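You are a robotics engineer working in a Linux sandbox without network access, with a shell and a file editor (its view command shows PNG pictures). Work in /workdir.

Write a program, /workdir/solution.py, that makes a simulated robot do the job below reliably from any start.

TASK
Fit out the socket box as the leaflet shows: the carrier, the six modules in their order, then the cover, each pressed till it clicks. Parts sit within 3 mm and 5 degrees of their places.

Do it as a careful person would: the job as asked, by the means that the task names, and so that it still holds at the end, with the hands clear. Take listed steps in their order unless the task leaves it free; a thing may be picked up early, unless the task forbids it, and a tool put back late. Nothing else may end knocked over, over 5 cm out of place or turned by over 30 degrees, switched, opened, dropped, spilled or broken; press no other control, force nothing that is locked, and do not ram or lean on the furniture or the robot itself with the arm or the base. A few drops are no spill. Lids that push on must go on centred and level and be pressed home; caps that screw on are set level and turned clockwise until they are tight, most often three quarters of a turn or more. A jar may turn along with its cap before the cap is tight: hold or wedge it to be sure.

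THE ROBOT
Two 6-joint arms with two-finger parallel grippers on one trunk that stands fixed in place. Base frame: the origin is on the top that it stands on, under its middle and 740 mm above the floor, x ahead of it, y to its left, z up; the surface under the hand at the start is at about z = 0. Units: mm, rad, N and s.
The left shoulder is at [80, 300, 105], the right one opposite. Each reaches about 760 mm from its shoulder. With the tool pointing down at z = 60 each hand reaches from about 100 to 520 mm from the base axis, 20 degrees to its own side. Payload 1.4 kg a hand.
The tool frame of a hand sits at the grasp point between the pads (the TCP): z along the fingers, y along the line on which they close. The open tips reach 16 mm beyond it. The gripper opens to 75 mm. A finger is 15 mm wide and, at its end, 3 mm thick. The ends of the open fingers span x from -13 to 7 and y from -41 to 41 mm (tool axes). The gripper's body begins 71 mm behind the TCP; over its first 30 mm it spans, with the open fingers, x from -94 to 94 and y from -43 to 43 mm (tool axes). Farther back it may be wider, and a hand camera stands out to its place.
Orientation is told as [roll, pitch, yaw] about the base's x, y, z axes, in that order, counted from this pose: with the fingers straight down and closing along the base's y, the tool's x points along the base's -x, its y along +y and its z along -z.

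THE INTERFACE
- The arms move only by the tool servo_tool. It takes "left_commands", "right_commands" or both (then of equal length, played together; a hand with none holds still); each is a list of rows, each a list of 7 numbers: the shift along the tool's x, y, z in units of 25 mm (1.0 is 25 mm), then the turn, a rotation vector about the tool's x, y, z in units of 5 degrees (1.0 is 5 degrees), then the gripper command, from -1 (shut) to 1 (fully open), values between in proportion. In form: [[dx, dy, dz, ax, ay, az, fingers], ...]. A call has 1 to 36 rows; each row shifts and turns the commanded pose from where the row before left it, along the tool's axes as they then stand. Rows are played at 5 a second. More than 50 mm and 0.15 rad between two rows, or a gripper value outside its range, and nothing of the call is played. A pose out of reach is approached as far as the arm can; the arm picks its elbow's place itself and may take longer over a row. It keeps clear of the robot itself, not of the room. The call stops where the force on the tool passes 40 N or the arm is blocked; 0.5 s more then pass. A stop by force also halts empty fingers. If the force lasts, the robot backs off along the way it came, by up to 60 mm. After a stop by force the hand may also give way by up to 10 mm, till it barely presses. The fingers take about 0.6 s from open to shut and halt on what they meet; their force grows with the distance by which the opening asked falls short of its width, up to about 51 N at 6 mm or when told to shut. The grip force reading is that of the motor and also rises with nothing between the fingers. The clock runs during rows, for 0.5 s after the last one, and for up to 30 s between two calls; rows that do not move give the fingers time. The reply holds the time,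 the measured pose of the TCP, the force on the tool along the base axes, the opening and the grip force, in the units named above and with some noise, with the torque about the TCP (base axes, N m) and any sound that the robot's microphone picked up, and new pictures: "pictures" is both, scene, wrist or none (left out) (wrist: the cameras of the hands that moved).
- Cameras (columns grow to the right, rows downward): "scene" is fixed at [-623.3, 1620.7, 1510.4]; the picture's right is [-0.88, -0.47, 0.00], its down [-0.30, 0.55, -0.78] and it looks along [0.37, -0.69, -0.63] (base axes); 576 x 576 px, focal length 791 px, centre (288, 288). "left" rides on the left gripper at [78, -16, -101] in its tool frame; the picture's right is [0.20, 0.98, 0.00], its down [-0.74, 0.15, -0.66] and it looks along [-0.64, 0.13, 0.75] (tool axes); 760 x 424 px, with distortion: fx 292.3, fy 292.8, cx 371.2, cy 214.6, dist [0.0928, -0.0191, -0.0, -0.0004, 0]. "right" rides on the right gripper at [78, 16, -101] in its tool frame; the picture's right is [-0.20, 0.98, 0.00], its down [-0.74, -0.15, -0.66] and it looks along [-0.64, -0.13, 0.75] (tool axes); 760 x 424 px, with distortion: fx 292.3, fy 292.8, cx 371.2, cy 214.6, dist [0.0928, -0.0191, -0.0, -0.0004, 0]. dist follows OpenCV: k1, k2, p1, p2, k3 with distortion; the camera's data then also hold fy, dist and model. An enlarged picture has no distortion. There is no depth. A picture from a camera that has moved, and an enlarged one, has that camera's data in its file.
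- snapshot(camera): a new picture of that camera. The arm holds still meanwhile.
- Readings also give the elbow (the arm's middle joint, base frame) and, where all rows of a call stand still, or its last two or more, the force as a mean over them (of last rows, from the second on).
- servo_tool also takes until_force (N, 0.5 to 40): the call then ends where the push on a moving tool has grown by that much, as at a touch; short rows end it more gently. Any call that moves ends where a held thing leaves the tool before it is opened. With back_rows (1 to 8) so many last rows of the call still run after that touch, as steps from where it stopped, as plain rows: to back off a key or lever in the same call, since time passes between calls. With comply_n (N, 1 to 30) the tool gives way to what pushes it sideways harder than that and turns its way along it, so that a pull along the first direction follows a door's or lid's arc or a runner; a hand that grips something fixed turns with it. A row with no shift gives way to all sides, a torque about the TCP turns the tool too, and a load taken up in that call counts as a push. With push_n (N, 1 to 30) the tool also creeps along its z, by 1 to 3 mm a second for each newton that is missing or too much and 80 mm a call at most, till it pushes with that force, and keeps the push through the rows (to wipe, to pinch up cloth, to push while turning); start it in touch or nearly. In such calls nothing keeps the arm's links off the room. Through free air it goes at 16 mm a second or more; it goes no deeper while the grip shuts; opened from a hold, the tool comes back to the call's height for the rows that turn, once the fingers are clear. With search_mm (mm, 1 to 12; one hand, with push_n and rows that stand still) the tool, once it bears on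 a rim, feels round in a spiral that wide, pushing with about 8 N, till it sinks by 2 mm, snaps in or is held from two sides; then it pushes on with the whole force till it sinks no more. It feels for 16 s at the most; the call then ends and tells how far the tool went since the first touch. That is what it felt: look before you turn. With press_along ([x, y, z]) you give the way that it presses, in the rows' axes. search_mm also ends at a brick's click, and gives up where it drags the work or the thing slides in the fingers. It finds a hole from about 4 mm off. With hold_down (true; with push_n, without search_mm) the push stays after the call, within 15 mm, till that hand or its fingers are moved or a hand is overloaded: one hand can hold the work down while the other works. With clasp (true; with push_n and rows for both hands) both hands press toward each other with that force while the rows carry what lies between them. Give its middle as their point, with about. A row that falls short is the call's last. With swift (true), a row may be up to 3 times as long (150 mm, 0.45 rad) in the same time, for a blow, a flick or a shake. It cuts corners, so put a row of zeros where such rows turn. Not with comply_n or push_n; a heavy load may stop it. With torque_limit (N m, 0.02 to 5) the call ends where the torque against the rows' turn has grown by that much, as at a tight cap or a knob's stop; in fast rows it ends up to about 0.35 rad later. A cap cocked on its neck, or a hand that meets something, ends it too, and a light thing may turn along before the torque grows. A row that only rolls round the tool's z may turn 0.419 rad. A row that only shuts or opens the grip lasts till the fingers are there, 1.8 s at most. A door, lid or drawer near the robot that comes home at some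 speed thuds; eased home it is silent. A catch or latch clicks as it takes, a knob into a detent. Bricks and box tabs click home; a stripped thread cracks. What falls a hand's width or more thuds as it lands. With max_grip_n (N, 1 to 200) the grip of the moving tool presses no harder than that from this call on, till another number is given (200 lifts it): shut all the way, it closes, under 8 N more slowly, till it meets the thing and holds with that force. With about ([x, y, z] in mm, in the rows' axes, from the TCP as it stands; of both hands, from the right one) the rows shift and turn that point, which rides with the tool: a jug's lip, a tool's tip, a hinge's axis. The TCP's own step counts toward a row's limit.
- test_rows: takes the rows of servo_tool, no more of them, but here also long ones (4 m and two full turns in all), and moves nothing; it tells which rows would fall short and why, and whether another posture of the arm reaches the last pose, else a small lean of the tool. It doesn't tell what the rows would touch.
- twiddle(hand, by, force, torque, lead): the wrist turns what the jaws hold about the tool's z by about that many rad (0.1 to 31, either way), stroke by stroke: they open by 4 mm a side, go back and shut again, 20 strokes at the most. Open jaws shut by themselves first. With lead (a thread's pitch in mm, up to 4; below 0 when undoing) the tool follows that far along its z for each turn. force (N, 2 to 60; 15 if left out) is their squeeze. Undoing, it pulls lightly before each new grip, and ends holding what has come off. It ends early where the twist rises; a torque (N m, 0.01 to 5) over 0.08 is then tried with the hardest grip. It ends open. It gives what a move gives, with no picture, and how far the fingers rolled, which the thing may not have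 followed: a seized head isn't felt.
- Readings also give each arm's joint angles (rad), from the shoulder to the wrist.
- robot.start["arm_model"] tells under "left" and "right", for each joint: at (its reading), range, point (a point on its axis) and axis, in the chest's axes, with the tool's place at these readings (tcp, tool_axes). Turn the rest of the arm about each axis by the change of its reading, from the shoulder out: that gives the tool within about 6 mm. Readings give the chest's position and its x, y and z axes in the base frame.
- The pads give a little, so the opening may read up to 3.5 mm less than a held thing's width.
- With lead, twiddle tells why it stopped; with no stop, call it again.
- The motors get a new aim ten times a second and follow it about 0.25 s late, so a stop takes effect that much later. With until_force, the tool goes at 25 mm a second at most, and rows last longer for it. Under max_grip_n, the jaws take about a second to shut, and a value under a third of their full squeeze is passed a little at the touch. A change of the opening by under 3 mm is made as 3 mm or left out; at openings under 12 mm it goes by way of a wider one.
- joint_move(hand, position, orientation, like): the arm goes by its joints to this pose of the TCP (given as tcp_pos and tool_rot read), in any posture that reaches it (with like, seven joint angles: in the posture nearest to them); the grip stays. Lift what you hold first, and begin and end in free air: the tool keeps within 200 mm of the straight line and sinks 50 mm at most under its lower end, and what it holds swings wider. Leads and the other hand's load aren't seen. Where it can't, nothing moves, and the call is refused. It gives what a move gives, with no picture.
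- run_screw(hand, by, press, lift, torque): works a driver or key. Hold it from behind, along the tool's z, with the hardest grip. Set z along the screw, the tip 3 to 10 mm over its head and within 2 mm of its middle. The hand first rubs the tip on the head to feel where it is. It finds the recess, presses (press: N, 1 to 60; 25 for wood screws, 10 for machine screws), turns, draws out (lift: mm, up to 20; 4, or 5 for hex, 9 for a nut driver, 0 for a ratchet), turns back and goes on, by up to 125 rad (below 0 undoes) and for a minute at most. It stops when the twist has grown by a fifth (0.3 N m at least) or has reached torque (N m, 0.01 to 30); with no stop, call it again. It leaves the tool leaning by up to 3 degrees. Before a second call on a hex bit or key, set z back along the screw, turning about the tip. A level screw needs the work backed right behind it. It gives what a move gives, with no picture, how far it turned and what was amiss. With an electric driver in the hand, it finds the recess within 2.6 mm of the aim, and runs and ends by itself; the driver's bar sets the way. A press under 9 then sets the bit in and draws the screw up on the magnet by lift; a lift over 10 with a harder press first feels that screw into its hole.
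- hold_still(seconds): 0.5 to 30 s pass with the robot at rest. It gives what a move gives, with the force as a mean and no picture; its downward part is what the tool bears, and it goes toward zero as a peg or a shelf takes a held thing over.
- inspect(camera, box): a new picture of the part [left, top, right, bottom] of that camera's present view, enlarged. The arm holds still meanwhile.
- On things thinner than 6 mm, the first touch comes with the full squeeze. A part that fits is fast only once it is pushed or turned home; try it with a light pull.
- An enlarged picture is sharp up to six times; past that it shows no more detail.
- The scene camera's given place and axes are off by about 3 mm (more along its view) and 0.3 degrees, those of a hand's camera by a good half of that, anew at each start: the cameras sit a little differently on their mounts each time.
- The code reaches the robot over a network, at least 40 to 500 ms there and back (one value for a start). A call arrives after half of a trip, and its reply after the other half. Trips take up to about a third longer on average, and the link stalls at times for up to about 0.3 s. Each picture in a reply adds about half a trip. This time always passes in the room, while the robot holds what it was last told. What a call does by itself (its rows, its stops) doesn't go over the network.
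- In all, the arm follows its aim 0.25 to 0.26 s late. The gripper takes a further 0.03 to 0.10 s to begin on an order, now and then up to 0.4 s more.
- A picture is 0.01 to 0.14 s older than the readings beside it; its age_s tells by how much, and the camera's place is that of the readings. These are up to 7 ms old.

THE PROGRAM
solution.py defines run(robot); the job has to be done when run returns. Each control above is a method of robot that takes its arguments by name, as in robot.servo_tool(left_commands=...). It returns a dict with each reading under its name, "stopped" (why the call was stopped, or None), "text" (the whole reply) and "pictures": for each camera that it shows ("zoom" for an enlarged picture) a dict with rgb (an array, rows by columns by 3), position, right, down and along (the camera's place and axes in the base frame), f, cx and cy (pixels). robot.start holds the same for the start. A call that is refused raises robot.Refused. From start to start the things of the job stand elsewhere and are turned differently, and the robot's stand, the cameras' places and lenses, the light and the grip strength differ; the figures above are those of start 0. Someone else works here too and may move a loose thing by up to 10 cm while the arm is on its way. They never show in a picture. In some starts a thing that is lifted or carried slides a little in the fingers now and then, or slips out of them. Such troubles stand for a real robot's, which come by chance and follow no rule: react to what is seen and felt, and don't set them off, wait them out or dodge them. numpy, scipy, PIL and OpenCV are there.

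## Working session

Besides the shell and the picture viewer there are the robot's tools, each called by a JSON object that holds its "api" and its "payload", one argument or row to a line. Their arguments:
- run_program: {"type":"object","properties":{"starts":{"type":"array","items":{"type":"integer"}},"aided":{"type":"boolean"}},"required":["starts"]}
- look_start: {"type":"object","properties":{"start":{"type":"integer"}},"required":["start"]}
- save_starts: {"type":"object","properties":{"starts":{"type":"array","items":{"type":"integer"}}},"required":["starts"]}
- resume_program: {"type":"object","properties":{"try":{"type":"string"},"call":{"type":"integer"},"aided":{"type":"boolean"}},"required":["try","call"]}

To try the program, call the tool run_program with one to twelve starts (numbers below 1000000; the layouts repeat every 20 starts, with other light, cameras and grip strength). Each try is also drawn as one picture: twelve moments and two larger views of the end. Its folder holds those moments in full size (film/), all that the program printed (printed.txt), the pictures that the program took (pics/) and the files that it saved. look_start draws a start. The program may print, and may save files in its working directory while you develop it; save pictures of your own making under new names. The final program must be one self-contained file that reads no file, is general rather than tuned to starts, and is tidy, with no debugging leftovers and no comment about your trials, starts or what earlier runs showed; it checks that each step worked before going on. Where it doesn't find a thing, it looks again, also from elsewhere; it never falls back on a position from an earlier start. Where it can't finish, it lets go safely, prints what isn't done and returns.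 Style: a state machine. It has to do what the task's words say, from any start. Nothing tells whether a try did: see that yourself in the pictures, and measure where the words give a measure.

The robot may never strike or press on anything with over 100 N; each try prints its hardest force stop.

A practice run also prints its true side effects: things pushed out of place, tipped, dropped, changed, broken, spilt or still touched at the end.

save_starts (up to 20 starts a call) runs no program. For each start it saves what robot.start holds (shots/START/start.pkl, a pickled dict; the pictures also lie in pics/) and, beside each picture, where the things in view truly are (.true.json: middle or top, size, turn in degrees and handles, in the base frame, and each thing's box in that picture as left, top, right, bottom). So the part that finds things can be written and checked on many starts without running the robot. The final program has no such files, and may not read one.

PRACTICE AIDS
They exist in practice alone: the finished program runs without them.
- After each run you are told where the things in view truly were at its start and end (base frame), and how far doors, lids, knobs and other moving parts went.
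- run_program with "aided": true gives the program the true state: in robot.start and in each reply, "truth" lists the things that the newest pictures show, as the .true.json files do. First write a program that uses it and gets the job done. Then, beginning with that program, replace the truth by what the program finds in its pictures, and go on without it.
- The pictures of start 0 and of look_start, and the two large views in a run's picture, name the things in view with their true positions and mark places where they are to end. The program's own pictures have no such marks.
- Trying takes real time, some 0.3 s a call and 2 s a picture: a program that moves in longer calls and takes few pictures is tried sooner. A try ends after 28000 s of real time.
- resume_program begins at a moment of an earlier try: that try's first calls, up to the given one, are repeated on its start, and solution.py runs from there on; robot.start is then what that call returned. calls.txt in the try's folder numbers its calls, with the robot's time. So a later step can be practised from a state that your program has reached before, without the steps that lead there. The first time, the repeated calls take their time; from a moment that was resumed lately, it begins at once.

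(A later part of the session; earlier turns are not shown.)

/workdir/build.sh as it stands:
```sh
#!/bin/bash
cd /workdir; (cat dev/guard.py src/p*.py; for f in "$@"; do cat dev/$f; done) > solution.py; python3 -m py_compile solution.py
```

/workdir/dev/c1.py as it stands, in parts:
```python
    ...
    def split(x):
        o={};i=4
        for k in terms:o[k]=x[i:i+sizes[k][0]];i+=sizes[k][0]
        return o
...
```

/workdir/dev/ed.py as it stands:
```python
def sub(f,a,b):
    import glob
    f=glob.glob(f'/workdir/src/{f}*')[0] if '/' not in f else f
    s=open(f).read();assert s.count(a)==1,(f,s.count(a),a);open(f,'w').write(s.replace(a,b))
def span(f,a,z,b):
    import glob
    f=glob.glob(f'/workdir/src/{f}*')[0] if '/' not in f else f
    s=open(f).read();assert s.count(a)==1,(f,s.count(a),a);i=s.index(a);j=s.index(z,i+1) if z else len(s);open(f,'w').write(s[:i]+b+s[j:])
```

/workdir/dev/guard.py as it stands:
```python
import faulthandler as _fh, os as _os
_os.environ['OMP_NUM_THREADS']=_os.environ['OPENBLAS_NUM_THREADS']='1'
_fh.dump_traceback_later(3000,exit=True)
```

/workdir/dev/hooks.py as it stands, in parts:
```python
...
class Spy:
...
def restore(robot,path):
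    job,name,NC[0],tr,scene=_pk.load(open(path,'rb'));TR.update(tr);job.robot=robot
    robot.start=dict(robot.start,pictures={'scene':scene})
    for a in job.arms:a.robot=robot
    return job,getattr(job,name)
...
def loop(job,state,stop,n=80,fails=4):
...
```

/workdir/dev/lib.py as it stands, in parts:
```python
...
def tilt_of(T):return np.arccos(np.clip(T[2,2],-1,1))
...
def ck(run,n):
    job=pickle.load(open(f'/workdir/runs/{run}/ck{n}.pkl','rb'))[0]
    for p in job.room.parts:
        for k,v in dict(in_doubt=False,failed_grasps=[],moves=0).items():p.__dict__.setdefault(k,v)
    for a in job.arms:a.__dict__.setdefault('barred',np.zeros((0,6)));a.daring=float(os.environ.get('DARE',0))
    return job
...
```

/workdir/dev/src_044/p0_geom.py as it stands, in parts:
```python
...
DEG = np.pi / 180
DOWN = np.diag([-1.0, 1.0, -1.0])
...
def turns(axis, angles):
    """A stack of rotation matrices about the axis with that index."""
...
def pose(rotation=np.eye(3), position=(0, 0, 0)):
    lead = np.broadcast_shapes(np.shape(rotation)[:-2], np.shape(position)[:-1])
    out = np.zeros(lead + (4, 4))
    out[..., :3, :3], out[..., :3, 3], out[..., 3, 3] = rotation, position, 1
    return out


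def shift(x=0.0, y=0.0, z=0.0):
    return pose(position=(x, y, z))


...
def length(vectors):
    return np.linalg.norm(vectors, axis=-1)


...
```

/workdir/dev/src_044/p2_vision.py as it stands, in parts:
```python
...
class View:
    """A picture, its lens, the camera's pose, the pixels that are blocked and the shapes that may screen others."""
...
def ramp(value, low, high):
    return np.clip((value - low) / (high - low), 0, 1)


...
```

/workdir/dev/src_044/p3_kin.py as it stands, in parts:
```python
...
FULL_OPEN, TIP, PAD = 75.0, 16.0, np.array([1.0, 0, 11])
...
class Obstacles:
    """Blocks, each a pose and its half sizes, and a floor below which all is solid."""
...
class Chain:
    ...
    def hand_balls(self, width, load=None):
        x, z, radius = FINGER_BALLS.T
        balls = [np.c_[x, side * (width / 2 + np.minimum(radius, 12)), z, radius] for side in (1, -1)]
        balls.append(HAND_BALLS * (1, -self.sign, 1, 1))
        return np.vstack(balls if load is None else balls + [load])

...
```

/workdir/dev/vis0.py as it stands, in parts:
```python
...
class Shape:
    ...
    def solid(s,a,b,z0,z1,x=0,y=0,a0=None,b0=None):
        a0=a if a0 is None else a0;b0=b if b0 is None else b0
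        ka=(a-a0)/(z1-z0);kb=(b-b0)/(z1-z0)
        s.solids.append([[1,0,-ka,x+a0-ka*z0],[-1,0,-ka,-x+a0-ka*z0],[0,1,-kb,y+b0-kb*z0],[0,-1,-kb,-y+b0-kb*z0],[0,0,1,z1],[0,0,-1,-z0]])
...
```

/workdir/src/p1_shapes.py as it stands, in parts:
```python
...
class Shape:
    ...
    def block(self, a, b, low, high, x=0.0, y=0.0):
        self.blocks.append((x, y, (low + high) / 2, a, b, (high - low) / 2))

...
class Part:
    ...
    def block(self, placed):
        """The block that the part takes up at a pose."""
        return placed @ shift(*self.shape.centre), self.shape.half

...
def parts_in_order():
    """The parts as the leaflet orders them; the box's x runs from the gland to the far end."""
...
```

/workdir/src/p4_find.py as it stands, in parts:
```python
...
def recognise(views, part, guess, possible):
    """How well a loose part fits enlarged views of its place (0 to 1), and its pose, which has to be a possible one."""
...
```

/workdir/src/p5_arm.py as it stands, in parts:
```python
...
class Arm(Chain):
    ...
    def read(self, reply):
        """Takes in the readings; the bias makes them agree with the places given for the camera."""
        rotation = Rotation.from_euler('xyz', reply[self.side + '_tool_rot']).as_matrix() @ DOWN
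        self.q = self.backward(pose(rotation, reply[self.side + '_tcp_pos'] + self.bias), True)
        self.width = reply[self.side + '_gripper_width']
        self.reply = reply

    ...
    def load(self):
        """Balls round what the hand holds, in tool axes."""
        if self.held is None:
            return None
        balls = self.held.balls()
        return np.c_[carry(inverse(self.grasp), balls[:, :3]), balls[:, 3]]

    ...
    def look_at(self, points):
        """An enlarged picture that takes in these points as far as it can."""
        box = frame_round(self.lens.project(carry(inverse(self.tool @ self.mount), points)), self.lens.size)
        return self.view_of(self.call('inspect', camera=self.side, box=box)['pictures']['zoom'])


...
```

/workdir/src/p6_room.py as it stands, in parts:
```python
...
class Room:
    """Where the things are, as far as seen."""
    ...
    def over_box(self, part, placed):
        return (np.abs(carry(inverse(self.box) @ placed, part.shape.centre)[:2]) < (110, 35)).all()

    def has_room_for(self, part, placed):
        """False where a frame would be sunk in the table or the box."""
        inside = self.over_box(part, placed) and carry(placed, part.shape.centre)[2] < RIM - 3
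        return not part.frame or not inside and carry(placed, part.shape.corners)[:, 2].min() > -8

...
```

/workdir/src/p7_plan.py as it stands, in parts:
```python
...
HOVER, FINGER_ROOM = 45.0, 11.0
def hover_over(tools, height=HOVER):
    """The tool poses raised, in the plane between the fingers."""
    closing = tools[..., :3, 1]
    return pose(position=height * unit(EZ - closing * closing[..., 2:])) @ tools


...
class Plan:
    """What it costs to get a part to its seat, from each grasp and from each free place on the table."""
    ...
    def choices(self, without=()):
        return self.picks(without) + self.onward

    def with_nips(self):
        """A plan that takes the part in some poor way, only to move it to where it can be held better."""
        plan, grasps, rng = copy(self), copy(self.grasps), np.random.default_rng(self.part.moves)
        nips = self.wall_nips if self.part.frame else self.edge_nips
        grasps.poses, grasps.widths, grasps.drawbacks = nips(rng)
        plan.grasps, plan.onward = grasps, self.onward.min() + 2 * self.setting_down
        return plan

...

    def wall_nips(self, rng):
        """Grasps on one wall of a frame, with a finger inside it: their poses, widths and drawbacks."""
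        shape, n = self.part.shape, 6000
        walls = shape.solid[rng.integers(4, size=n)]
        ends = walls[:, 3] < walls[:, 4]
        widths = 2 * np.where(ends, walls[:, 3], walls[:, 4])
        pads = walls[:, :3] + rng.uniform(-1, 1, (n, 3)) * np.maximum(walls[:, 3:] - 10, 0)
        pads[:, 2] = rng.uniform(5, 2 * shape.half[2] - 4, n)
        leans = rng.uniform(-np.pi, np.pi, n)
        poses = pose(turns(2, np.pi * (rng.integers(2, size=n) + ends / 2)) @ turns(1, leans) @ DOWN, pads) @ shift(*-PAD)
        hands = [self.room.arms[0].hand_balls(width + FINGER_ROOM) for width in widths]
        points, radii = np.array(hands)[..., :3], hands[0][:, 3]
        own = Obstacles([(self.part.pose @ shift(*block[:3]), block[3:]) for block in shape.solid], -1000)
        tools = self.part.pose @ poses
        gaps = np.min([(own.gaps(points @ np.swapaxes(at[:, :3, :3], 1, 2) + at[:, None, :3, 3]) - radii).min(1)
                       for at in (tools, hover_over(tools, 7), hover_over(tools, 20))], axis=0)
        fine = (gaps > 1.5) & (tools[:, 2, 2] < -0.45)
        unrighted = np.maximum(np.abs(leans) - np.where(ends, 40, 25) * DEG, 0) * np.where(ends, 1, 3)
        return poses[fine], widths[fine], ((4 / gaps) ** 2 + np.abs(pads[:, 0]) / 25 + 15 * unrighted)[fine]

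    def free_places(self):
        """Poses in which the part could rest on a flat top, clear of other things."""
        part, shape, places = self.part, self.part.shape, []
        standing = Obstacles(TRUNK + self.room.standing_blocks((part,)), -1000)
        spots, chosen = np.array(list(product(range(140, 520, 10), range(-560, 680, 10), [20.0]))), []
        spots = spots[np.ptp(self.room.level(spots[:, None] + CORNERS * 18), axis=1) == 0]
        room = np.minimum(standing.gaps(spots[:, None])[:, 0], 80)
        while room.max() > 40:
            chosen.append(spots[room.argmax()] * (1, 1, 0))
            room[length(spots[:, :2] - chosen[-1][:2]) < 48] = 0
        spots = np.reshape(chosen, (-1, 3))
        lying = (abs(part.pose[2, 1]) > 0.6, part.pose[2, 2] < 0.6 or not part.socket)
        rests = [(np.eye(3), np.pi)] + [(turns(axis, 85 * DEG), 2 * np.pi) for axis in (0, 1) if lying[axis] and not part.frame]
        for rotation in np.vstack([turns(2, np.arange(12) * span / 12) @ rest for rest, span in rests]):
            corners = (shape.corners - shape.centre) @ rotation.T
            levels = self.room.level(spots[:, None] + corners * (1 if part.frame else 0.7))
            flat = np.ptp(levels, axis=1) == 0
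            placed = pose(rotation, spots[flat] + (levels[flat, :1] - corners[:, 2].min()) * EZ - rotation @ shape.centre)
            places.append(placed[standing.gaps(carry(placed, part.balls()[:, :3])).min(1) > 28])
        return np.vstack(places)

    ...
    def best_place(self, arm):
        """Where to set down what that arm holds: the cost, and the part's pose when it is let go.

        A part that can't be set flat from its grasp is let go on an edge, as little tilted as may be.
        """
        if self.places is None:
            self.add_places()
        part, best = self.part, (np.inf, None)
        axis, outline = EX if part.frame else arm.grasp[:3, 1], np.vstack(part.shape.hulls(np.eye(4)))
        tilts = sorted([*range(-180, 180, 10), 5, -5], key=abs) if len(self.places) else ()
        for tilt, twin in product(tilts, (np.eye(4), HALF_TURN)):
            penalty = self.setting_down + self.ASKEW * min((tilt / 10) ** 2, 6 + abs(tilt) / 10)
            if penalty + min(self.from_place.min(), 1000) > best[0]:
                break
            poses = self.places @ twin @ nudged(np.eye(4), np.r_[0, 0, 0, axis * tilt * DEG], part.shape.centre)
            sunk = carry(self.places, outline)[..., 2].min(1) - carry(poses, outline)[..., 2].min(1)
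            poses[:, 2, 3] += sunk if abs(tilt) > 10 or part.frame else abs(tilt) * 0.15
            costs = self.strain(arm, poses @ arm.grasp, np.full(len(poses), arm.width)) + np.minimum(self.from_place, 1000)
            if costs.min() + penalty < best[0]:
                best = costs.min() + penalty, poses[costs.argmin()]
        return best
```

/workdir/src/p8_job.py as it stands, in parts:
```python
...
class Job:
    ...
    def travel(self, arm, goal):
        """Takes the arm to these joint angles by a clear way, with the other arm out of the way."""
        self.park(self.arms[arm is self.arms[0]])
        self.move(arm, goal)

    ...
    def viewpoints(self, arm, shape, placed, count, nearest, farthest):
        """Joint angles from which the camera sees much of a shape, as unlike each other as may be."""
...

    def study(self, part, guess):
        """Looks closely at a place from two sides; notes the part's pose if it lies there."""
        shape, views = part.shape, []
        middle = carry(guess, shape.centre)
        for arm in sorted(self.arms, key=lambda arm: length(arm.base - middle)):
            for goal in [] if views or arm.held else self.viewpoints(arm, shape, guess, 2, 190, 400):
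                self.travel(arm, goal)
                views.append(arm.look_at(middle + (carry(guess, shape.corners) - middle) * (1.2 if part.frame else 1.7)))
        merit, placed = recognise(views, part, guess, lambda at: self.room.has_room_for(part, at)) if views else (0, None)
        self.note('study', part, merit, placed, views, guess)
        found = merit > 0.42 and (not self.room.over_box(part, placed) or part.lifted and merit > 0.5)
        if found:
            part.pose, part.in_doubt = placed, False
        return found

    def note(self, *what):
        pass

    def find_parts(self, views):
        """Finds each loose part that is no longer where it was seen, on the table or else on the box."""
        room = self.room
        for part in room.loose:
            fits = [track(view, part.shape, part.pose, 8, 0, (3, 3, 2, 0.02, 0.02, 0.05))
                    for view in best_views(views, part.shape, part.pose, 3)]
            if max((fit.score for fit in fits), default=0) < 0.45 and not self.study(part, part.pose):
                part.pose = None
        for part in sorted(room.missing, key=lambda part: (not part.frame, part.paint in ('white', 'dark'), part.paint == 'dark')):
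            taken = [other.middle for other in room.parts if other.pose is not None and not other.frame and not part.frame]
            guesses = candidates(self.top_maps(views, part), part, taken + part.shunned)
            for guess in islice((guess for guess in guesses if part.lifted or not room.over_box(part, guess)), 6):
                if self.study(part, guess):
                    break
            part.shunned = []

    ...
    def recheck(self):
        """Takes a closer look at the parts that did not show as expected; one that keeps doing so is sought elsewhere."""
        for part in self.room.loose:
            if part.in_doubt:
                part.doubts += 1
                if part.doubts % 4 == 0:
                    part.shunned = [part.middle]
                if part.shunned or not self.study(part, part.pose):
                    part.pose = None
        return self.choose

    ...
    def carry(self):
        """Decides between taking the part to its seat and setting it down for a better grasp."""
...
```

```bash
cd /workdir && cat dev/x7.py; sed -n 80,130p dev/hooks.py; for r in 17 3 5 9 12 14; do echo $r: $(ls runs/046_start$r | grep ck | tr -d 'ck.pl' | sort -n | tr '\n' ' '); done
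```

```text
def run(robot):
    job,state=restore(Spy(robot),'/workdir/runs/037_start120/ck503.pkl')
    loop(job,state,lambda job,state:False,60,5);job.finish();judge(job)
        t=TR[p.name.split()[0]];d=turns(2,-b['yaw']*DEG)@(np.array(t['centre'])-b['centre'])-p.seat[:3,3]
        dz=t['foot_top_z'][0]-(52 if p.name=='carrier' else 58 if p.frame else 42);yaw=(t['yaw']-b['yaw']+90)%180-90
        if length(d[:2])>2.2 or abs(dz)>1.1 or abs(yaw)>2 or t['tilt']>2:out.append(f'{p.name} {d[:2]} {dz} yaw {yaw} tilt {t["tilt"]}')
    print('JUDGE',out or 'ok',''.join(str(int(p.fitted)) for p in job.room.parts),'states',CNT)
CNT={}
def loop(job,state,stop,n=80,fails=4):
    try:
        for k in range(n):
            say('==',state.__name__,job.part.name if job.part and state.__name__ in('verify','press') else '')
            if state.__name__ in('survey','search','set_down','approach','tap','pick'):CNT[state.__name__]=CNT.get(state.__name__,0)+1
            if job.first_views:checkpoint(job,state.__name__)
            try:state=state()
            except Interrupted as e:
                say('INTERRUPTED',e);print(NC[0],state.__name__,str(e)[:90]);fails-=1;state=job.recover if fails>0 else None
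            if state is None or stop(job,state) or job.searches>=MOST_SEARCHES:break
    finally:dump()
import sys as _sy,types as _ty
_m=_sy.modules['sol']=_ty.ModuleType('sol')
for _k,_v in list(globals().items()):
    if isinstance(_v,type) and _v.__module__=='<run_path>':_v.__module__='sol';setattr(_m,_k,_v)
17: 140 154 157 158 199 210 213 253 258 259 265 269 273 287 290 361 364 365 370 420 426 428 435 505
3: 119 132 136 138 189 201 202 243 254 259 300 303 304 308 313 314 318 359 362 363 368 409 415 416 430 434 436 437 528 540 611 623 629 631 632 679 682 700 711 712 720 739
5: 118 131 134 198 284 374 451 464 473 484 490 492 534 545 551 553 594 607 612 676 744 755 761 763 804 816 819 876 956 1045 1134 1149
9: 118 124 127 143 147 214 286 297 303 305 306 347 360 361 406 415 428 434 436 437 483 488 499 512 531 536 578 588 590 595 611 616 660 675 684 701
12: 172 187 188 229 242 248 250 292 303 308 377 476 477 572 667 668 682 685 783 794 799 924 925 928 929 933
14: 118 131 136 206 274 277 278 283 286 287 291 364 377 378 483 484 496 501 606 623 626 627
```

```bash
cd /workdir && cat /tmp/bash_jobs.1000/64adc60cffcc/stdout /tmp/bash_jobs.1000/64adc60cffcc/stderr | tail -50; grep -h "DROP" runs/046_start{17,3,5,9,12,14}/printed.txt | grep -v "tilt [0-9] "
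```

```text
src/p4_find.py:275:def recognise(views, part, guess, possible):
src/p8_job.py:147:        merit, placed = recognise(views, part, guess, lambda at: self.room.has_room_for(part, at)) if views else (0, None)
109 12.707986315456006
12 904 carrier --  0.24>0.38 tilt 56/34 guess [-15. -27.  25.] 3 [  7. -32.  52.] low 23
12 350 cover --  0.25>0.31 tilt 94/40 guess [-30.  37.  22.] -9 [-12.  53.  11.] low -6
12 355 cover --  0.24>0.00 tilt 9/40 guess [ 12.  44. -32.] -10 [ -7.  58. -21.] low 14
12 360 cover --  0.27>0.27 tilt 28/40 guess [ -2.  42. -11.] -9 [-1. 38. 15.] low 15
12 366 cover --  0.17>0.38 tilt 97/40 guess [ 23.  -2. -40.] 0 [  4. -16. -10.] low 7
12 377 cover --  0.22>0.37 tilt 88/40 guess [  1.  -2. -20.] -0 [-32. -27.  26.] low 21
14 177 cover --  0.25>0.44 tilt 88/177 guess [67. 89.  7.] 3 [31. 95. 44.] low 25
14 353 cover --  0.27>0.43 tilt 77/177 guess [53. 61. 28.] 1 [46. 55. 30.] low 12
14 360 cover --  0.23>0.27 tilt 169/177 guess [29. 35. -7.] 3 [30. 45.  8.] low -7
17 253 carrier --  0.53>0.61 tilt 174/180 guess [-0. -4. -2.] 2 [-2. -1.  1.] low -3
17 493 cover --  0.27>0.45 tilt 107/180 guess [148.  15.  18.] 2 [95. -6. 36.] low 14
3 185 cover --  0.46>0.47 tilt 4/0 guess [  3.  15. -13.] 1 [-7.  2. -7.] low 48
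5 188 cover --  0.37>0.42 tilt 2/22 guess [-171. -100.    8.] -83 [-173.  -87.   35.] low 42
5 663 cover --  0.27>0.32 tilt 41/24 guess [-14. -53.  -4.] 0 [-11. -47.  14.] low 8
5 868 cover --  0.43>0.47 tilt 97/180 guess [-49. 135.  72.] -0 [  3. 114.  61.] low 31
9 214 carrier --  0.30>0.47 tilt 75/162 guess [ 51. -26.  28.] -73 [ 88. -31.  28.] low 20
9 479 carrier --  0.38>0.42 tilt 76/180 guess [ 20.  25. -30.] 2 [13.  0. -6.] low 7
upright 42 [0.54 0.55 0.65 0.65 0.66 0.68 0.68 0.69 0.69 0.7  0.7  0.7  0.7  0.71 0.72 0.73 0.73 0.73 0.74 0.74 0.74 0.74 0.75 0.75 0.75 0.76 0.76 0.77 0.77 0.78 0.78 0.78 0.78 0.79 0.79 0.79 0.79
 0.79 0.79 0.8  0.81 0.84]
far 15 0.39818942703738874
tumbled ok 35 [0.48 0.52 0.56 0.57 0.57 0.58 0.58 0.59 0.6  0.6  0.61 0.61 0.61 0.62 0.62 0.62 0.63 0.63 0.63 0.63 0.64 0.64 0.65 0.65 0.65 0.66 0.67 0.67 0.67 0.69 0.71 0.71 0.74 0.76 0.76]

real	11m49.994s
user	22m55.199s
sys	0m0.946s
213 approach DROP carrier [  1. 132.   7.] tilt 180 yaw 0
290 approach DROP cover [  -0. -134.   10.] tilt 180 yaw -1
259 approach DROP cover [  -2. -128.   10.] tilt 180 yaw 5
631 steer DROP carrier [-22.  95.   7.] tilt 180 yaw -1
134 approach DROP cover [-182.  -75.   20.] tilt 22 yaw 83
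612 approach DROP cover [-26. -86.  21.] tilt 24 yaw 0
819 approach DROP cover [  1. 127.  10.] tilt 180 yaw 0
147 set_down DROP carrier [ -35. -113.   38.] tilt 162 yaw 73
305 steer DROP carrier [-1. 11. 65.] tilt 180 yaw 6
360 pick DROP carrier [ 1. 10. 65.] tilt 180 yaw 6
436 steer DROP carrier [-2. -1. 65.] tilt 180 yaw 1
536 approach DROP carrier [  7. -18.  65.] tilt 180 yaw -2
308 approach DROP cover [-14.  39.  49.] tilt 40 yaw 9
685 approach DROP carrier [-16. -17.  67.] tilt 11 yaw 18
799 approach DROP carrier [  3. -78.  18.] tilt 34 yaw 0
136 approach DROP cover [   5. -118.   14.] tilt 177 yaw -3
```

```bash
cd /workdir && python3 - <<'EOF'
exec(open('/workdir/dev/ed.py').read())
span('p8',"    def study(","    def note(",'''    def study(self, part, guesses):
        """Looks closely at these places from two sides, till one surely shows the part; notes its likeliest pose, if any."""
        room, shape, best = self.room, part.shape, (0.42, None)
        for guess in guesses:
            middle, views = carry(guess, shape.centre), []
            for arm in sorted(self.arms, key=lambda arm: length(arm.base - middle)):
                for goal in [] if views or arm.held else self.viewpoints(arm, shape, guess, 2, 190, 400):
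                    self.travel(arm, goal)
                    views.append(arm.look_at(middle + (carry(guess, shape.corners) - middle) * (1.2 if part.frame else 1.7)))
            merit, placed = recognise(views, part, guess, lambda at: room.has_room_for(part, at)) if views else (0, None)
            self.note('study', part, merit, placed, views, guess)
            if merit > best[0] and (not room.over_box(part, placed) or part.lifted and merit > 0.5):
                best = merit, placed
                if merit > 0.55 or not (part.frame and part.lifted):
                    break
        part.pose, part.in_doubt = best[1], False

''')
sub('p8',"""< 0.45 and not self.study(part, part.pose):
                part.pose = None
""","""< 0.45:
                self.study(part, [part.pose])
""")
sub('p8',"""            for guess in islice((guess for guess in guesses if part.lifted or not room.over_box(part, guess)), 6):
                if self.study(part, guess):
                    break
""","""            self.study(part, islice((guess for guess in guesses if part.lifted or not room.over_box(part, guess)), 6))
""")
sub('p8',"""                if part.shunned or not self.study(part, part.pose):
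                    part.pose = None
""","""                self.study(part, [] if part.shunned else [part.pose])
""")
EOF
cat > dev/x7.py <<'EOF'
def _unpack(d,job):
    v=View.__new__(View);v.__dict__.update(d);v.image=cv2.imdecode(d['image'],1).astype(np.float32)
    for k in('blocked','behind_fingers'):
        if d.get(k) is not None:setattr(v,k,cv2.imdecode(d[k],0))
    v.arm=job.arms[v.arm=='right'];return v
def run(robot):
    def far(p):
        job=_pk.load(open(f'/workdir/runs/{p[0]}/ck{p[1]}.pkl','rb'))[0]
        return min(abs(a.reply['time']-robot.start['time'])+sum(length(np.array(a.reply[s+'_tcp_pos'])-robot.start[s+'_tcp_pos']) for s in('left','right')) for a in job.arms)
    p=min([l.split() for l in open('/workdir/dev/resume.txt')],key=far);print(p,round(far(p),1))
    job,state=restore(Spy(robot),f'/workdir/runs/{p[0]}/ck{p[1]}.pkl')
    for a,b in zip(job.room.parts,parts_in_order()):a.shape=b.shape
    S=[e for r in p[3:]+p[:1] for e in _pk.load(open(f'/workdir/runs/{r}/log.pkl','rb')) if e['tag']=='survey']
    job.first_views=[_unpack(v,job) for v in S[0]['views']]
    target=[q for q in job.room.parts if q.name.startswith(p[2])][0];job.searches=0
    Room.next_part=property(lambda room:target)
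    loop(job,state,lambda job,state:state.__name__=='approach' and print('READY') is None,60,6)
EOF
cat > dev/resume.txt <<'EOF'
046_start17 213 carrier
046_start3 259 cover
046_start9 147 carrier
046_start14 136 cover
046_start5 134 cover
046_start5 612 cover
046_start12 308 cover
EOF
./build.sh hooks.py x7.py; ls runs/045_start157 runs/045_start160; cat runs/045_start157/printed.txt | head; cat runs/045_start160/printed.txt | head
```

```text
runs/045_start157:
calls.txt
film
film.png
pics
printed.txt
solution.py

runs/045_start160:
calls.txt
film
film.png
pics
printed.txt
solution.py
Setback in approach: stopped in row 7 (right hand): the held thing left the tool; the commanded pose is now the measured one.
Setback in choose: the carrier is out of reach.
Setback in choose: the carrier is out of reach.
Setback in choose: the carrier is out of reach.
Setback in choose: the carrier is out of reach.
Setback in choose: the carrier is out of reach.
Setback in choose: the carrier is out of reach.
Setback in choose: the carrier is out of reach.
Setback in choose: the carrier is out of reach.
Setback in choose: the carrier is out of reach.
Setback in lower: the red socket did not go in.
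Setback in steer: a pose is out of reach.
Setback in set_down: stopped in row 19 (left hand): the held thing left the tool; the commanded pose is now the measured one.
Setback in carry: there is no place for the red socket.
Setback in carry: there is no place for the red socket.
Setback in carry: there is no place for the red socket.
Setback in carry: there is no place for the red socket.
Setback in carry: there is no place for the red socket.
Setback in carry: there is no place for the red socket.
Setback in carry: there is no place for the red socket.
```

{"api": "resume_program", "payload": {
  "try": "046_start17",
  "call": 213,
  "aided": true
}}

```text
start 17: the program ran to its end; ended at 843 s after 149 calls; force stops 0; side effects: none; picture: runs/047_start17/film.png
truly, at the start (base frame, mm): socket box middle [262.0, -22.0, 29.0], turned -95.0 degrees; carrier frame middle [326.0, 217.0, 16.0], turned 169.0 degrees; white power socket middle [400.0, -391.0, 28.0], turned -139.0 degrees; black rocker module middle [226.0, -246.0, 19.0], turned -169.0 degrees; yellow charger module middle [311.0, -394.0, 20.0], turned -111.0 degrees; green pilot light middle [353.0, -218.0, 20.0], turned 9.0 degrees; blue dimmer module middle [425.0, -255.0, 20.0], turned 97.0 degrees; red power socket middle [212.0, -314.0, 24.0], turned 172.0 degrees; cover frame middle [423.0, 299.0, 19.0], turned 178.0 degrees; socket cover board middle [327.0, 309.0, 5.0], turned -95.0 degrees; socket module board middle [330.0, -320.0, 5.0], turned -90.0 degrees; socket strip leaflet middle [570.0, -47.0, 133.0], turned -90.0 degrees
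truly, at the end (base frame, mm): socket box middle [262.0, -22.0, 29.0], turned -95.0 degrees; carrier frame middle [143.0, 71.0, 26.0], turned 91.0 degrees; white power socket middle [400.0, -391.0, 28.0], turned -139.0 degrees; black rocker module middle [226.0, -246.0, 19.0], turned -169.0 degrees; yellow charger module middle [311.0, -394.0, 20.0], turned -111.0 degrees; green pilot light middle [353.0, -218.0, 20.0], turned 9.0 degrees; blue dimmer module middle [425.0, -255.0, 20.0], turned 97.0 degrees; red power socket middle [212.0, -314.0, 24.0], turned 172.0 degrees; cover frame middle [423.0, 299.0, 19.0], turned 178.0 degrees; socket module board middle [330.0, -320.0, 5.0], turned -90.0 degrees; socket cover board middle [327.0, 309.0, 5.0], turned -95.0 degrees
['046_start17', '213', 'carrier'] 0.6
276 set_down the carrier is not as it was
318 set_down the carrier is not as it was
349 set_down the arm is in its own way
350 choose the carrier is out of reach
358 choose the carrier is out of reach
362 choose the carrier is out of reach
```

```bash
cd /workdir && cut -c1-170 runs/047_start17/log.txt | grep -v "TEXT None" | head -70; cat src/p5*.py
```

```text
[213 0] == search 
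[252 28] study carrier 0.63  [0.5 1.1 0. ] tilt 178/180 yaw -0
[252 28] == choose 
[252 29] CHOICE carrier right cost 47.0 lean 161 tool tilt 21 seat ('NIP', array([-95.3,  -7.9,   5.2]))
[252 29] == pick 
[255 29] watch carrier 0.61 [-0.1  2.1  0.3  1.5  0.2  0.4] [ 2.6  0.7 -0.2] tilt 179/180 yaw -1
[258 30] watch carrier 0.65 [-0.5  0.4  0.6  0.1  0.4 -0.3] [ 2.9  0.2 -0.8] tilt 180/180 yaw -0
[260 30] down [ 0.4  0.1 -0.3]
[261 30] grip 6.4 6.400000000000006
[263 30] hold carrier 0.67 0.59 [ 0.3 -0.2 -0.7  0.1  0.5 -0.3] inhand [-6.1 95.4 14.9] [57.3  0.1  0.6]
[263 30] == carry 
[263 30] carry inf 46.501362927769634
[263 30] == set_down 
[267 31] hold carrier 0.59 0.61 [ 0.2 -1.2 -1.2  0.5 -0.   0.2] inhand [-5.4 95.6 13.4] [57.3 -0.1  0.5]
[276 31] watch carrier 0.35 [-5.9 -5.9  8.3 -1.7  0.7 -0.4] [-0.7 -4.  13. ] tilt 142/180 yaw -0
[276 31] INTERRUPTED the carrier is not as it was
[276 31] == recover 
[276 31] == choose 
[276 31] == recheck 
[280 46] study carrier 0.60  [-2.2  2.   0.1] tilt 179/180 yaw -0
[280 46] == choose 
[280 47] CHOICE carrier right cost 47.5 lean 157 tool tilt 24 seat ('NIP', array([-95.3,   8.7,   5.3]))
[280 47] == pick 
[284 47] watch carrier 0.55 [-0.1  2.2  0.7 -0.9  1.  -1.5] [ 0.   1.9 -0.6] tilt 178/180 yaw 1
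[284 48] == choose 
[284 48] CHOICE carrier left cost 46.5 lean 156 tool tilt 22 seat ('NIP', array([95.3,  5.6,  5.1]))
[284 48] == pick 
[291 49] watch carrier 0.52 [ 1.1 -2.2 -2.   2.5 -0.5  1.7] [-2.3  2.9  1.3] tilt 179/180 yaw -0
[295 50] watch carrier 0.53 [-0.6  0.9  1.6  0.2 -0.2 -0.3] [-1.4  2.3 -0.3] tilt 179/180 yaw -0
[299 50] down [-0.1  0.5  0.9]
[300 50] grip 6.4 6.400000000000006
[303 50] hold carrier 0.52 0.37 [ 0.3 -1.4 -0.9  0.1 -0.3  0.3] inhand [-5.5 95.6 12. ] [-57.3   0.1   0.4]
[303 50] == carry 
[303 51] carry inf 44.29165447537582
[303 51] == set_down 
[307 51] hold carrier 0.54 0.51 [ 0.1  0.2 -0.4  0.1 -0.4 -0.3] inhand [-5.4 95.5 11.5] [-57.3  -0.2   0.8]
[318 52] watch carrier 0.26 [ 6.5  6.3  9.2  2.7 -2.3  0.2] [-2.4  8.  14.3] tilt 133/180 yaw -1
[318 52] INTERRUPTED the carrier is not as it was
[318 52] == recover 
[318 52] == choose 
[318 52] == recheck 
[323 67] study carrier 0.62  [-0.   1.1  0.9] tilt 177/180 yaw 1
[323 67] == choose 
[323 68] CHOICE carrier left cost 41.9 lean 135 tool tilt 42 seat ('NIP', array([95.3,  4.1,  5.5]))
[323 68] == pick 
[326 69] watch carrier 0.55 [-1.1 -1.5 -0.2 -2.1 -0.3  0.1] [-1.8  0.5  1.2] tilt 179/180 yaw 1
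[329 69] watch carrier 0.38 [ 0.3 -0.2 -0.   0.7  0.3 -0.4] [-1.9  0.8  1.2] tilt 178/180 yaw 1
[334 69] down [-0.3  0.1  1.4]
[335 69] grip 6.2 6.400000000000006
[337 70] hold carrier 0.67 0.43 [-0.7  1.3 -0.9 -0.9 -0.6 -0.2] inhand [  2.3 -95.7   8.3] [57.3  0.3 -1. ]
[337 70] == carry 
[337 70] carry inf 40.72183444619292
[337 70] == set_down 
[341 70] hold carrier 0.77 0.67 [-0.1 -0.3 -0.3 -0.5 -0.1  0.2] inhand [  2.3 -95.8   7.8] [57.3  0.2 -1.1]
[349 70] INTERRUPTED the arm is in its own way
[349 70] == recover 
[350 70] == choose 
[350 71] INTERRUPTED the carrier is out of reach
[350 71] == recover 
[351 71] == choose 
[351 71] == recheck 
[358 85] study carrier 0.56  [-0.   1.5 -0.5] tilt 89/90 yaw -1
[358 85] == choose 
[358 85] INTERRUPTED the carrier is out of reach
[358 85] == recover 
[358 85] == choose 
[358 85] == recheck 
[362 99] study carrier 0.58  [ 0.1  1.3 -0.2] tilt 90/90 yaw -0
[362 99] == choose 
[362 100] INTERRUPTED the carrier is out of reach
# ---------------------------------------------------------------- driving an arm

class Interrupted(Exception):
    """A step did not go as planned; the message says how."""


class Arm(Chain):
    """Moves one arm by its joints, making up for their friction, and takes its pictures."""

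    FRICTION = np.array([0.006, 0.014, 0.016, 0.013, 0.012, 0.010])
    STIFFNESS = np.array([80.0, 80, 80, 40, 10, 10])

    def __init__(self, robot, side):
        super().__init__(side)
        self.robot = robot
        self.lens = View.of(robot.start['pictures'][side])
        self.given_mount = flat_pose(0, 0, 0, -self.sign * 11.72 * DEG) @ CAMERA
        self.bias = (self.lens.camera @ inverse(self.given_mount))[:3, 3] - robot.start[side + '_tcp_pos']
        self.read(robot.start)
        self.home = self.aim = self.q
        self.in_step = False
        self.lens.block([carry(self.forward(self.q), hull) for hull in (*finger_hulls(0), body_hull())], 3)
        self.tint = self.lens.wood
        self.opening = FULL_OPEN
        self.lag = np.array([self.FRICTION, -self.FRICTION]) + (0, 0, -0.003, 0, 0, 0)
        self.held = self.held_width = self.grasp = None
        self.clicked = False

    def call(self, control, **arguments):
        """Calls a control of the robot, and listens for the click of a part."""
        reply = getattr(self.robot, control)(**arguments)
        self.clicked = self.clicked or any(sound in reply['text'] for sound in ('snap', 'click'))
        return reply

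    def read(self, reply):
        """Takes in the readings; the bias makes them agree with the places given for the camera."""
        rotation = Rotation.from_euler('xyz', reply[self.side + '_tool_rot']).as_matrix() @ DOWN
        self.q = self.backward(pose(rotation, reply[self.side + '_tcp_pos'] + self.bias), True)
        self.width = reply[self.side + '_gripper_width']
        self.reply = reply

    @property
    def tool(self):
        return self.tool_at(self.q)

    @property
    def mount(self):
        return nudged(np.eye(4), self.calibration[9:15]) @ self.given_mount

    @property
    def emptied(self):
        """Whether the fingers have closed beyond the width at which they took hold."""
        return self.width < max(self.held_width - 6, 0.4 * self.held_width)

    @property
    def load(self):
        """Balls round what the hand holds, in tool axes."""
        if self.held is None:
            return None
        balls = self.held.balls()
        return np.c_[carry(inverse(self.grasp), balls[:, :3]), balls[:, 3]]

    def outlook(self, heading, reach, height, lean):
        """Joint angles for a hand that leans outward; the heading counts toward the other arm."""
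        return self.joints_for(flat_pose(*self.base, -self.sign * heading) @ pose(turns(1, -lean) @ DOWN, (reach, 0, height)))

    @property
    def parked(self):
        return self.outlook(-65 * DEG, 190, 190, 14 * DEG)

    # ------------------------------------------------------------ motion

    def get_in_step(self):
        """Tells the arm afresh where to be, so that the commanded pose is known. Needs free air."""
        aim = np.clip(self.q + self.lag.mean(0), JOINT_LOW + 0.02, JOINT_HIGH - 0.02)
        goal = self.forward(aim)
        try:
            self.read(self.call('joint_move', hand=self.side, like=list(self.reply[self.side + '_joint angles']),
                                position=(goal[:3, 3] - self.bias).tolist(),
                                orientation=Rotation.from_matrix(goal[:3, :3] @ DOWN).as_euler('xyz').tolist()))
        except self.robot.Refused:
            return
        self.aim, self.in_step = aim, not self.reply['stopped']

    def strides(self, path):
        """How long the steps of a path are, with turns counted like the shifts that a row allows."""
        steps = step_between(self.forward(path[:-1]), self.forward(path[1:]))
        return np.maximum.reduce([length(steps[:, :3]), length(steps[:, 3:]) * 330, np.abs(np.diff(path, axis=0)).max(1) * 250])

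    def play(self, aims):
        """Commands these joint angles, one a row; rows that lead close by the robot itself are tested first."""
        aims = np.vstack([self.aim, np.clip(aims, JOINT_LOW - 0.02, JOINT_HIGH + 0.02)])
        pieces = [1 if stride < 48 else int(stride / 25) + 1 for stride in self.strides(aims)]
        aims = np.vstack([np.linspace(a, b, n + 1)[1:] for a, b, n in zip(aims, aims[1:], pieces)])
        for batch in np.split(aims, range(36, len(aims), 36)):
            poses = self.forward(np.vstack([self.aim, batch]))
            rows = step_between(poses[:-1], poses[1:]) / np.repeat([25, 5 * DEG], 3)
            rows = {self.side + '_commands': np.c_[rows, np.full(len(rows), 2 * self.opening / FULL_OPEN - 1)].tolist()}
            try:
                if len(batch) > 3 and self.clearance(batch, Obstacles([], -1000), FULL_OPEN).min() < 30 + self.daring:
                    self.heed_shortfall(self.call('test_rows', **rows), batch)
                self.read(self.call('servo_tool', **rows))
                if self.reply['stopped']:
                    raise Interrupted(self.reply['stopped'])
                self.heed_shortfall(self.reply, batch)
            except (Interrupted, self.robot.Refused) as reason:
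                self.aim, self.in_step = self.q, False
                raise Interrupted(str(reason)) from None
            self.aim = batch[-1]

    def heed_shortfall(self, reply, aims):
        """Bars the posture that a reply says the arm can't take."""
        short = re.search(r'\(row (\d+):', reply['text'])
        if short:
            self.barred = np.vstack([self.barred, aims[int(short[1]) - 1]])
            raise Interrupted('the arm is in its own way')

    def lead(self, way):
        """How far the command must lie ahead of the joints to move them that way."""
        return self.lag.mean(0) + np.clip(way / (0.6 * self.FRICTION), -1, 1) * (self.lag[0] - self.lag[1]) / 2

    def follow(self, corners, stride):
        """Goes through these joint angles, easing in and out."""
        corners = [self.q, *corners]
        path = np.vstack([self.q] + [self.between(a, b, 6)[1:] for a, b in zip(corners, corners[1:])])
        run = np.r_[0, np.cumsum(self.strides(path) + 1e-9)]
        count = int(run[-1] / stride) + 4
        speeds = np.minimum(np.minimum(np.arange(1, count + 1), np.arange(count, 0, -1)) / 3, 1)
        path = np.array([np.interp(np.cumsum(speeds) / speeds.sum() * run[-1], run, joint) for joint in path.T]).T
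        aims = path + self.lead(np.diff(np.vstack([self.q, path]), axis=0) / speeds[:, None] * min(speeds.sum(), 6))
        self.play(np.vstack([aims, aims[-1]]))

    def go(self, corners):
        """Goes through these joint angles in free air, and learns from where the joints come to rest."""
        way = corners[-1] - [self.q, *corners][-2]
        self.follow(corners, 34)
        if np.abs(self.q - corners[-1]).max() > 0.04:
            self.play([self.aim] * 2)
        if np.abs(self.q - corners[-1]).max() > 0.08:
            self.aim, self.in_step, self.barred = self.q, False, np.vstack([self.barred, corners[-1]])
            raise Interrupted('the arm fell short')
        for joint in np.nonzero(np.abs(way) > 3 * self.FRICTION)[0]:
            side = int(way[joint] < 0)
            self.lag[side, joint] += 0.25 * (self.aim[joint] - self.q[joint] - self.lag[side, joint])

    def line(self, goal, stride=10.0):
        """Moves the tool straight to a pose, or as far toward it as it reaches."""
        start = self.tool
        way = step_between(start, goal)
        count = int(length(way[:3]) / 8 + length(way[3:]) / 0.1) + 1
        corners = self.joints_for(np.array([nudged(start, way * k / count) for k in range(1, count + 1)]))
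        corners = corners[np.cumprod(self.slack(corners) > min(self.slack(self.q), 0) - 0.015) > 0]
        if len(corners):
            self.follow(corners, stride)

    def settle(self, goal, point, reach, tolerance):
        """Edges the joints on till a point of the tool, and what lies within reach of it, is where it should be."""
        weights, least = np.array([1, 1, 0.5, 0.5 * reach, 0.5 * reach, reach]), np.inf
        self.in_step = False
        for _ in range(12):
            tool = self.tool
            miss = weights * np.r_[carry(goal, point) - carry(tool, point), turn_of(goal[:3, :3] @ tool[:3, :3].T)]
            least = min(least, length(miss))
            if length(miss) < tolerance or length(miss) > least + 5:
                return
            jacobian = weights[:, None] * self.jacobian(self.q, point)
            way = np.linalg.solve(jacobian.T @ jacobian + 15 ** 2 * np.eye(6), jacobian.T @ miss)
            way[np.abs(way) * length(jacobian.T) < 0.3 * tolerance] = 0
            taut = self.q + self.lag.mean(0) + 0.55 * np.sign(way) * self.FRICTION
            start = np.where(way > 0, np.maximum(self.aim, taut), np.where(way < 0, np.minimum(self.aim, taut), self.aim))
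            aim = start + np.sign(way) * np.clip(0.8 * np.abs(way), 0.0015, 0.02)
            aim = np.clip(aim, self.q + self.lag[1] - 0.025, self.q + self.lag[0] + 0.025)
            self.play([start, aim])

    def push(self, force, point, rest):
        """Bears down with about that force at a point of the tool, from these joint angles."""
        torques = self.jacobian(rest, point)[2] * -force / 1000
        aim = rest + self.lead(torques / self.STIFFNESS / 3) + torques / self.STIFFNESS
        self.play(np.linspace(self.aim, aim, 4)[1:])

    def relax(self):
        """Takes the strain off the joints."""
        self.play(np.linspace(self.aim, self.q + self.lag.mean(0), 4)[1:])

    def set_fingers(self, opening):
        if opening != self.opening:
            self.opening = float(np.clip(opening, 0, FULL_OPEN))
            self.play([self.aim] * 2)

    # ------------------------------------------------------------ pictures

    def view_of(self, picture):
        view = View.of(picture)
        tool = view.camera @ inverse(self.given_mount)
        self.bias += 0.08 * np.clip((tool - self.forward(self.q))[:3, 3], -1, 1)
        self.q = self.backward(tool, True)
        view.arm, view.joints, view.camera = self, self.q, self.tool @ self.mount
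        view.block([carry(self.tool, body_hull())], 2)
        view.behind_fingers = view.blocked.copy()
        view.block([carry(self.tool, hull) for hull in finger_hulls(self.width)], 2.5)
        view.balance(self.tint)
        return view

    def look(self):
        """A picture of all that the hand's camera sees."""
        return self.view_of(self.call('snapshot', camera=self.side)['pictures'][self.side])

    def look_at(self, points):
        """An enlarged picture that takes in these points as far as it can."""
        box = frame_round(self.lens.project(carry(inverse(self.tool @ self.mount), points)), self.lens.size)
        return self.view_of(self.call('inspect', camera=self.side, box=box)['pictures']['zoom'])


def frame_round(pixels, size):
    """A box of the picture's own proportions, inside it, round the pixels that it shows."""
    low, high = np.clip(pixels.min(0), 0, size), np.clip(pixels.max(0), 0, size)
    half = size / 2 * np.clip(((high - low) / size).max(), 1 / 6, 1)
    middle = np.clip((low + high) / 2, half, size - half)
    return [int(v) for v in np.r_[middle - half, middle + half].round()]
```

```bash
cd /workdir && python3 - <<'EOF'
exec(open('/workdir/dev/ed.py').read())
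span('p7',"    def wall_nips(","    def free_places(",'''    def wall_nips(self, rng):
        """Grasps on one wall of a frame, by its sides or its faces: their poses, widths and drawbacks.

        The best are those from which the frame can be set flat, then those that can stand it on its edge.
        """
        shape, n = self.part.shape, 12000
        walls, faces = shape.solid[rng.integers(4, size=n)], rng.choice([0, 0, 0, 0, 1, -1], n)
        ends = walls[:, 3] < walls[:, 4]
        widths = 2 * np.where(faces, shape.half[2], np.where(ends, walls[:, 3], walls[:, 4]))
        pads = walls[:, :3] + rng.uniform(-1, 1, (n, 3)) * np.maximum(walls[:, 3:] - 10, 0)
        pads -= 3 * np.sign(walls[:, :3]) * np.abs(faces)[:, None]
        pads[:, 2] = np.where(faces, shape.half[2], rng.uniform(5, 2 * shape.half[2] - 4, n))
        sides = turns(2, np.pi * (rng.integers(2, size=n) + ends / 2)) @ turns(0, faces * np.pi / 2)
        poses = pose(sides @ turns(1, rng.uniform(-np.pi, np.pi, n)) @ DOWN, pads) @ shift(*-PAD)
        poses, widths, pads = (column[(self.part.pose @ poses)[:, 2, 2] < -0.45] for column in (poses, widths, pads))
        hands = np.array([self.room.arms[0].hand_balls(width + FINGER_ROOM) for width in widths])
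        own = Obstacles([(self.part.pose @ shift(*block[:3]), block[3:]) for block in shape.solid], -1000)
        gaps = np.min([(own.gaps(hands[..., :3] @ np.swapaxes(at[:, :3, :3], 1, 2) + at[:, None, :3, 3]) - hands[..., 3]).min(1)
                       for at in (hover_over(self.part.pose @ poses, height) for height in (0, 7, 20))], axis=0)
        pitches, rolls = np.arcsin(np.abs(poses[:, 0, 2])) / DEG, np.arctan2(np.abs(poses[:, 1, 2]), -poses[:, 2, 2]) / DEG
        unrighted = 0.8 * np.maximum(pitches - 25, 0) + 0.25 * np.maximum(rolls - 40, 0) + 25 * ramp(rolls, 137, 152)
        fine = gaps > 1.5
        return poses[fine], widths[fine], (4 / gaps[fine]) ** 2 + (np.abs(pads[:, 0]) / 25 + unrighted)[fine]

''')
sub('p7',"""            penalty = self.setting_down + self.ASKEW * min((tilt / 10) ** 2, 6 + abs(tilt) / 10)
""","""            penalty = self.setting_down + self.ASKEW * min((tilt / 10) ** 2, 6 + abs(tilt) / 10)
            penalty += part.frame * (10 * (abs(tilt) > 60) + 30 * (abs(tilt) > 90))
""")
EOF
cat > dev/u8.py <<'EOF'
exec(open('/workdir/dev/lib.py').read())
job=ck(sys.argv[1],sys.argv[2]);room=job.room
part=[p for p in room.parts if p.name.startswith(sys.argv[3])][0]
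for a in job.arms:a.daring=9
print(part.middle,tilt_of(part.pose)/DEG)
t0=time.time();plan=Plan(room,part);t1=time.time();N=plan.with_nips();c=N.choices();print(plan.choices().min(),len(N.grasps.poses),c.min(1),np.isfinite(c).sum(),t1-t0,time.time()-t1)
for k in np.argsort(c.ravel())[:4]:
    s,i=np.unravel_index(k,c.shape);g=N.grasps.poses[i];arm=job.arms[s]
    arm.grasp=g;arm.width=N.grasps.widths[i];arm.held=part
    cost,P=plan.best_place(arm);arm.held=None
    print(s,'%.1f'%c[s,i],'draw %.1f'%N.grasps.drawbacks[i],'dir',g[:3,2],'pad',carry(g,PAD),'tooltilt %.0f'%(np.arccos(-(part.pose@g)[2,2])/DEG),'put %.1f'%cost,None if P is None else (np.round(carry(P,part.shape.centre)),round(tilt_of(P)/DEG),round(np.arccos(-(P@g)[2,2])/DEG)))
EOF
ls runs/047_start17 | grep ck | tr '\n' ' '; for n in 252 280 323 358; do python3 dev/u8.py 047_start17 $n carrier; done
```

```text
ck213.pkl ck252.pkl ck263.pkl ck276.pkl ck280.pkl ck284.pkl ck303.pkl ck318.pkl ck323.pkl ck337.pkl ck349.pkl ck350.pkl ck351.pkl ck358.pkl ck362.pkl [393.45 -32.93   7.02] 178.00036304346858
inf 665 [75.68 71.12] 123 0.14620280265808105 0.24532294273376465
1 71.1 draw 59.2 dir [0.   0.35 0.94] pad [-95.3   -7.95   6.02] tooltilt 22 put 86.3 (array([140., -80.,  22.]), 140, 19)
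1 71.5 draw 59.9 dir [0.   0.31 0.95] pad [-95.3   -0.85   6.44] tooltilt 20 put 87.7 (array([140., 120.,  26.]), 120, 42)
1 71.7 draw 59.0 dir [0.   0.36 0.93] pad [-95.3   -6.78   5.99] tooltilt 23 put 86.3 (array([140., -80.,  22.]), 140, 19)
1 71.7 draw 60.8 dir [0.   0.24 0.97] pad [-95.3    1.16   5.32] tooltilt 16 put 88.4 (array([140., -80.,  19.]), 150, 16)
[128.82 -81.96   7.08] 179.22879088739762
inf 711 [71.71 70.28] 143 0.14599609375 0.26517438888549805
1 70.3 draw 55.3 dir [0.   0.49 0.87] pad [-95.3    6.19   5.25] tooltilt 30 put 84.6 (array([140., 120.,  27.]), 110, 41)
1 71.5 draw 58.4 dir [-0.   -0.4   0.92] pad [95.3  -3.99  5.03] tooltilt 23 put 86.4 (array([140., -80.,  22.]), 140, 16)
0 71.7 draw 58.4 dir [-0.   -0.4   0.92] pad [95.3  -3.99  5.03] tooltilt 23 put 85.0 (array([140.,  20.,  24.]), 130, 26)
1 72.8 draw 60.8 dir [0.   0.24 0.97] pad [-95.3   -4.39   5.48] tooltilt 15 put 88.2 (array([140., -80.,  19.]), 150, 16)
[154.96  18.09   7.92] 176.84657547100625
inf 660 [43.  70.7] 240 0.14406681060791016 0.2802877426147461
0 43.0 draw 28.1 dir [0.   0.78 0.62] pad [95.3   0.82  5.66] tooltilt 48 put 50.0 (array([140.,  70.,  26.]), 90, 38)
0 43.3 draw 27.6 dir [0.   0.73 0.68] pad [95.3   6.06  6.11] tooltilt 44 put 79.6 (array([140.,  70.,  27.]), 100, 33)
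0 43.4 draw 28.5 dir [0.   0.69 0.73] pad [95.3   6.11  6.05] tooltilt 40 put 80.7 (array([140., 120.,  27.]), 110, 27)
0 45.0 draw 33.3 dir [0.   0.72 0.69] pad [95.3  -9.75  5.28] tooltilt 43 put 46.7 (array([140., 120.,  26.]), 90, 44)
[142.97  72.46  25.48] 89.43435575904412
inf 1133 [29.46 29.82] 369 0.16443204879760742 0.27899885177612305
0 29.5 draw 13.1 dir [-0.28  0.96  0.  ] pad [ -1.94 -20.7    7.  ] tooltilt 17 put 32.4 (array([140.,  70.,  22.]), 50, 43)
0 29.5 draw 13.0 dir [-0.41  0.91 -0.  ] pad [ -0.41 -20.7    7.  ] tooltilt 24 put 31.6 (array([140.,  70.,  22.]), 50, 46)
0 29.5 draw 13.2 dir [-0.29  0.96  0.  ] pad [ -3.14 -20.7    7.  ] tooltilt 17 put 32.4 (array([140.,  70.,  22.]), 50, 43)
1 29.8 draw 13.4 dir [0.39 0.92 0.  ] pad [ -9.9 -20.7   7. ] tooltilt 23 put 31.3 (array([140., 120.,  22.]), 50, 45)
```

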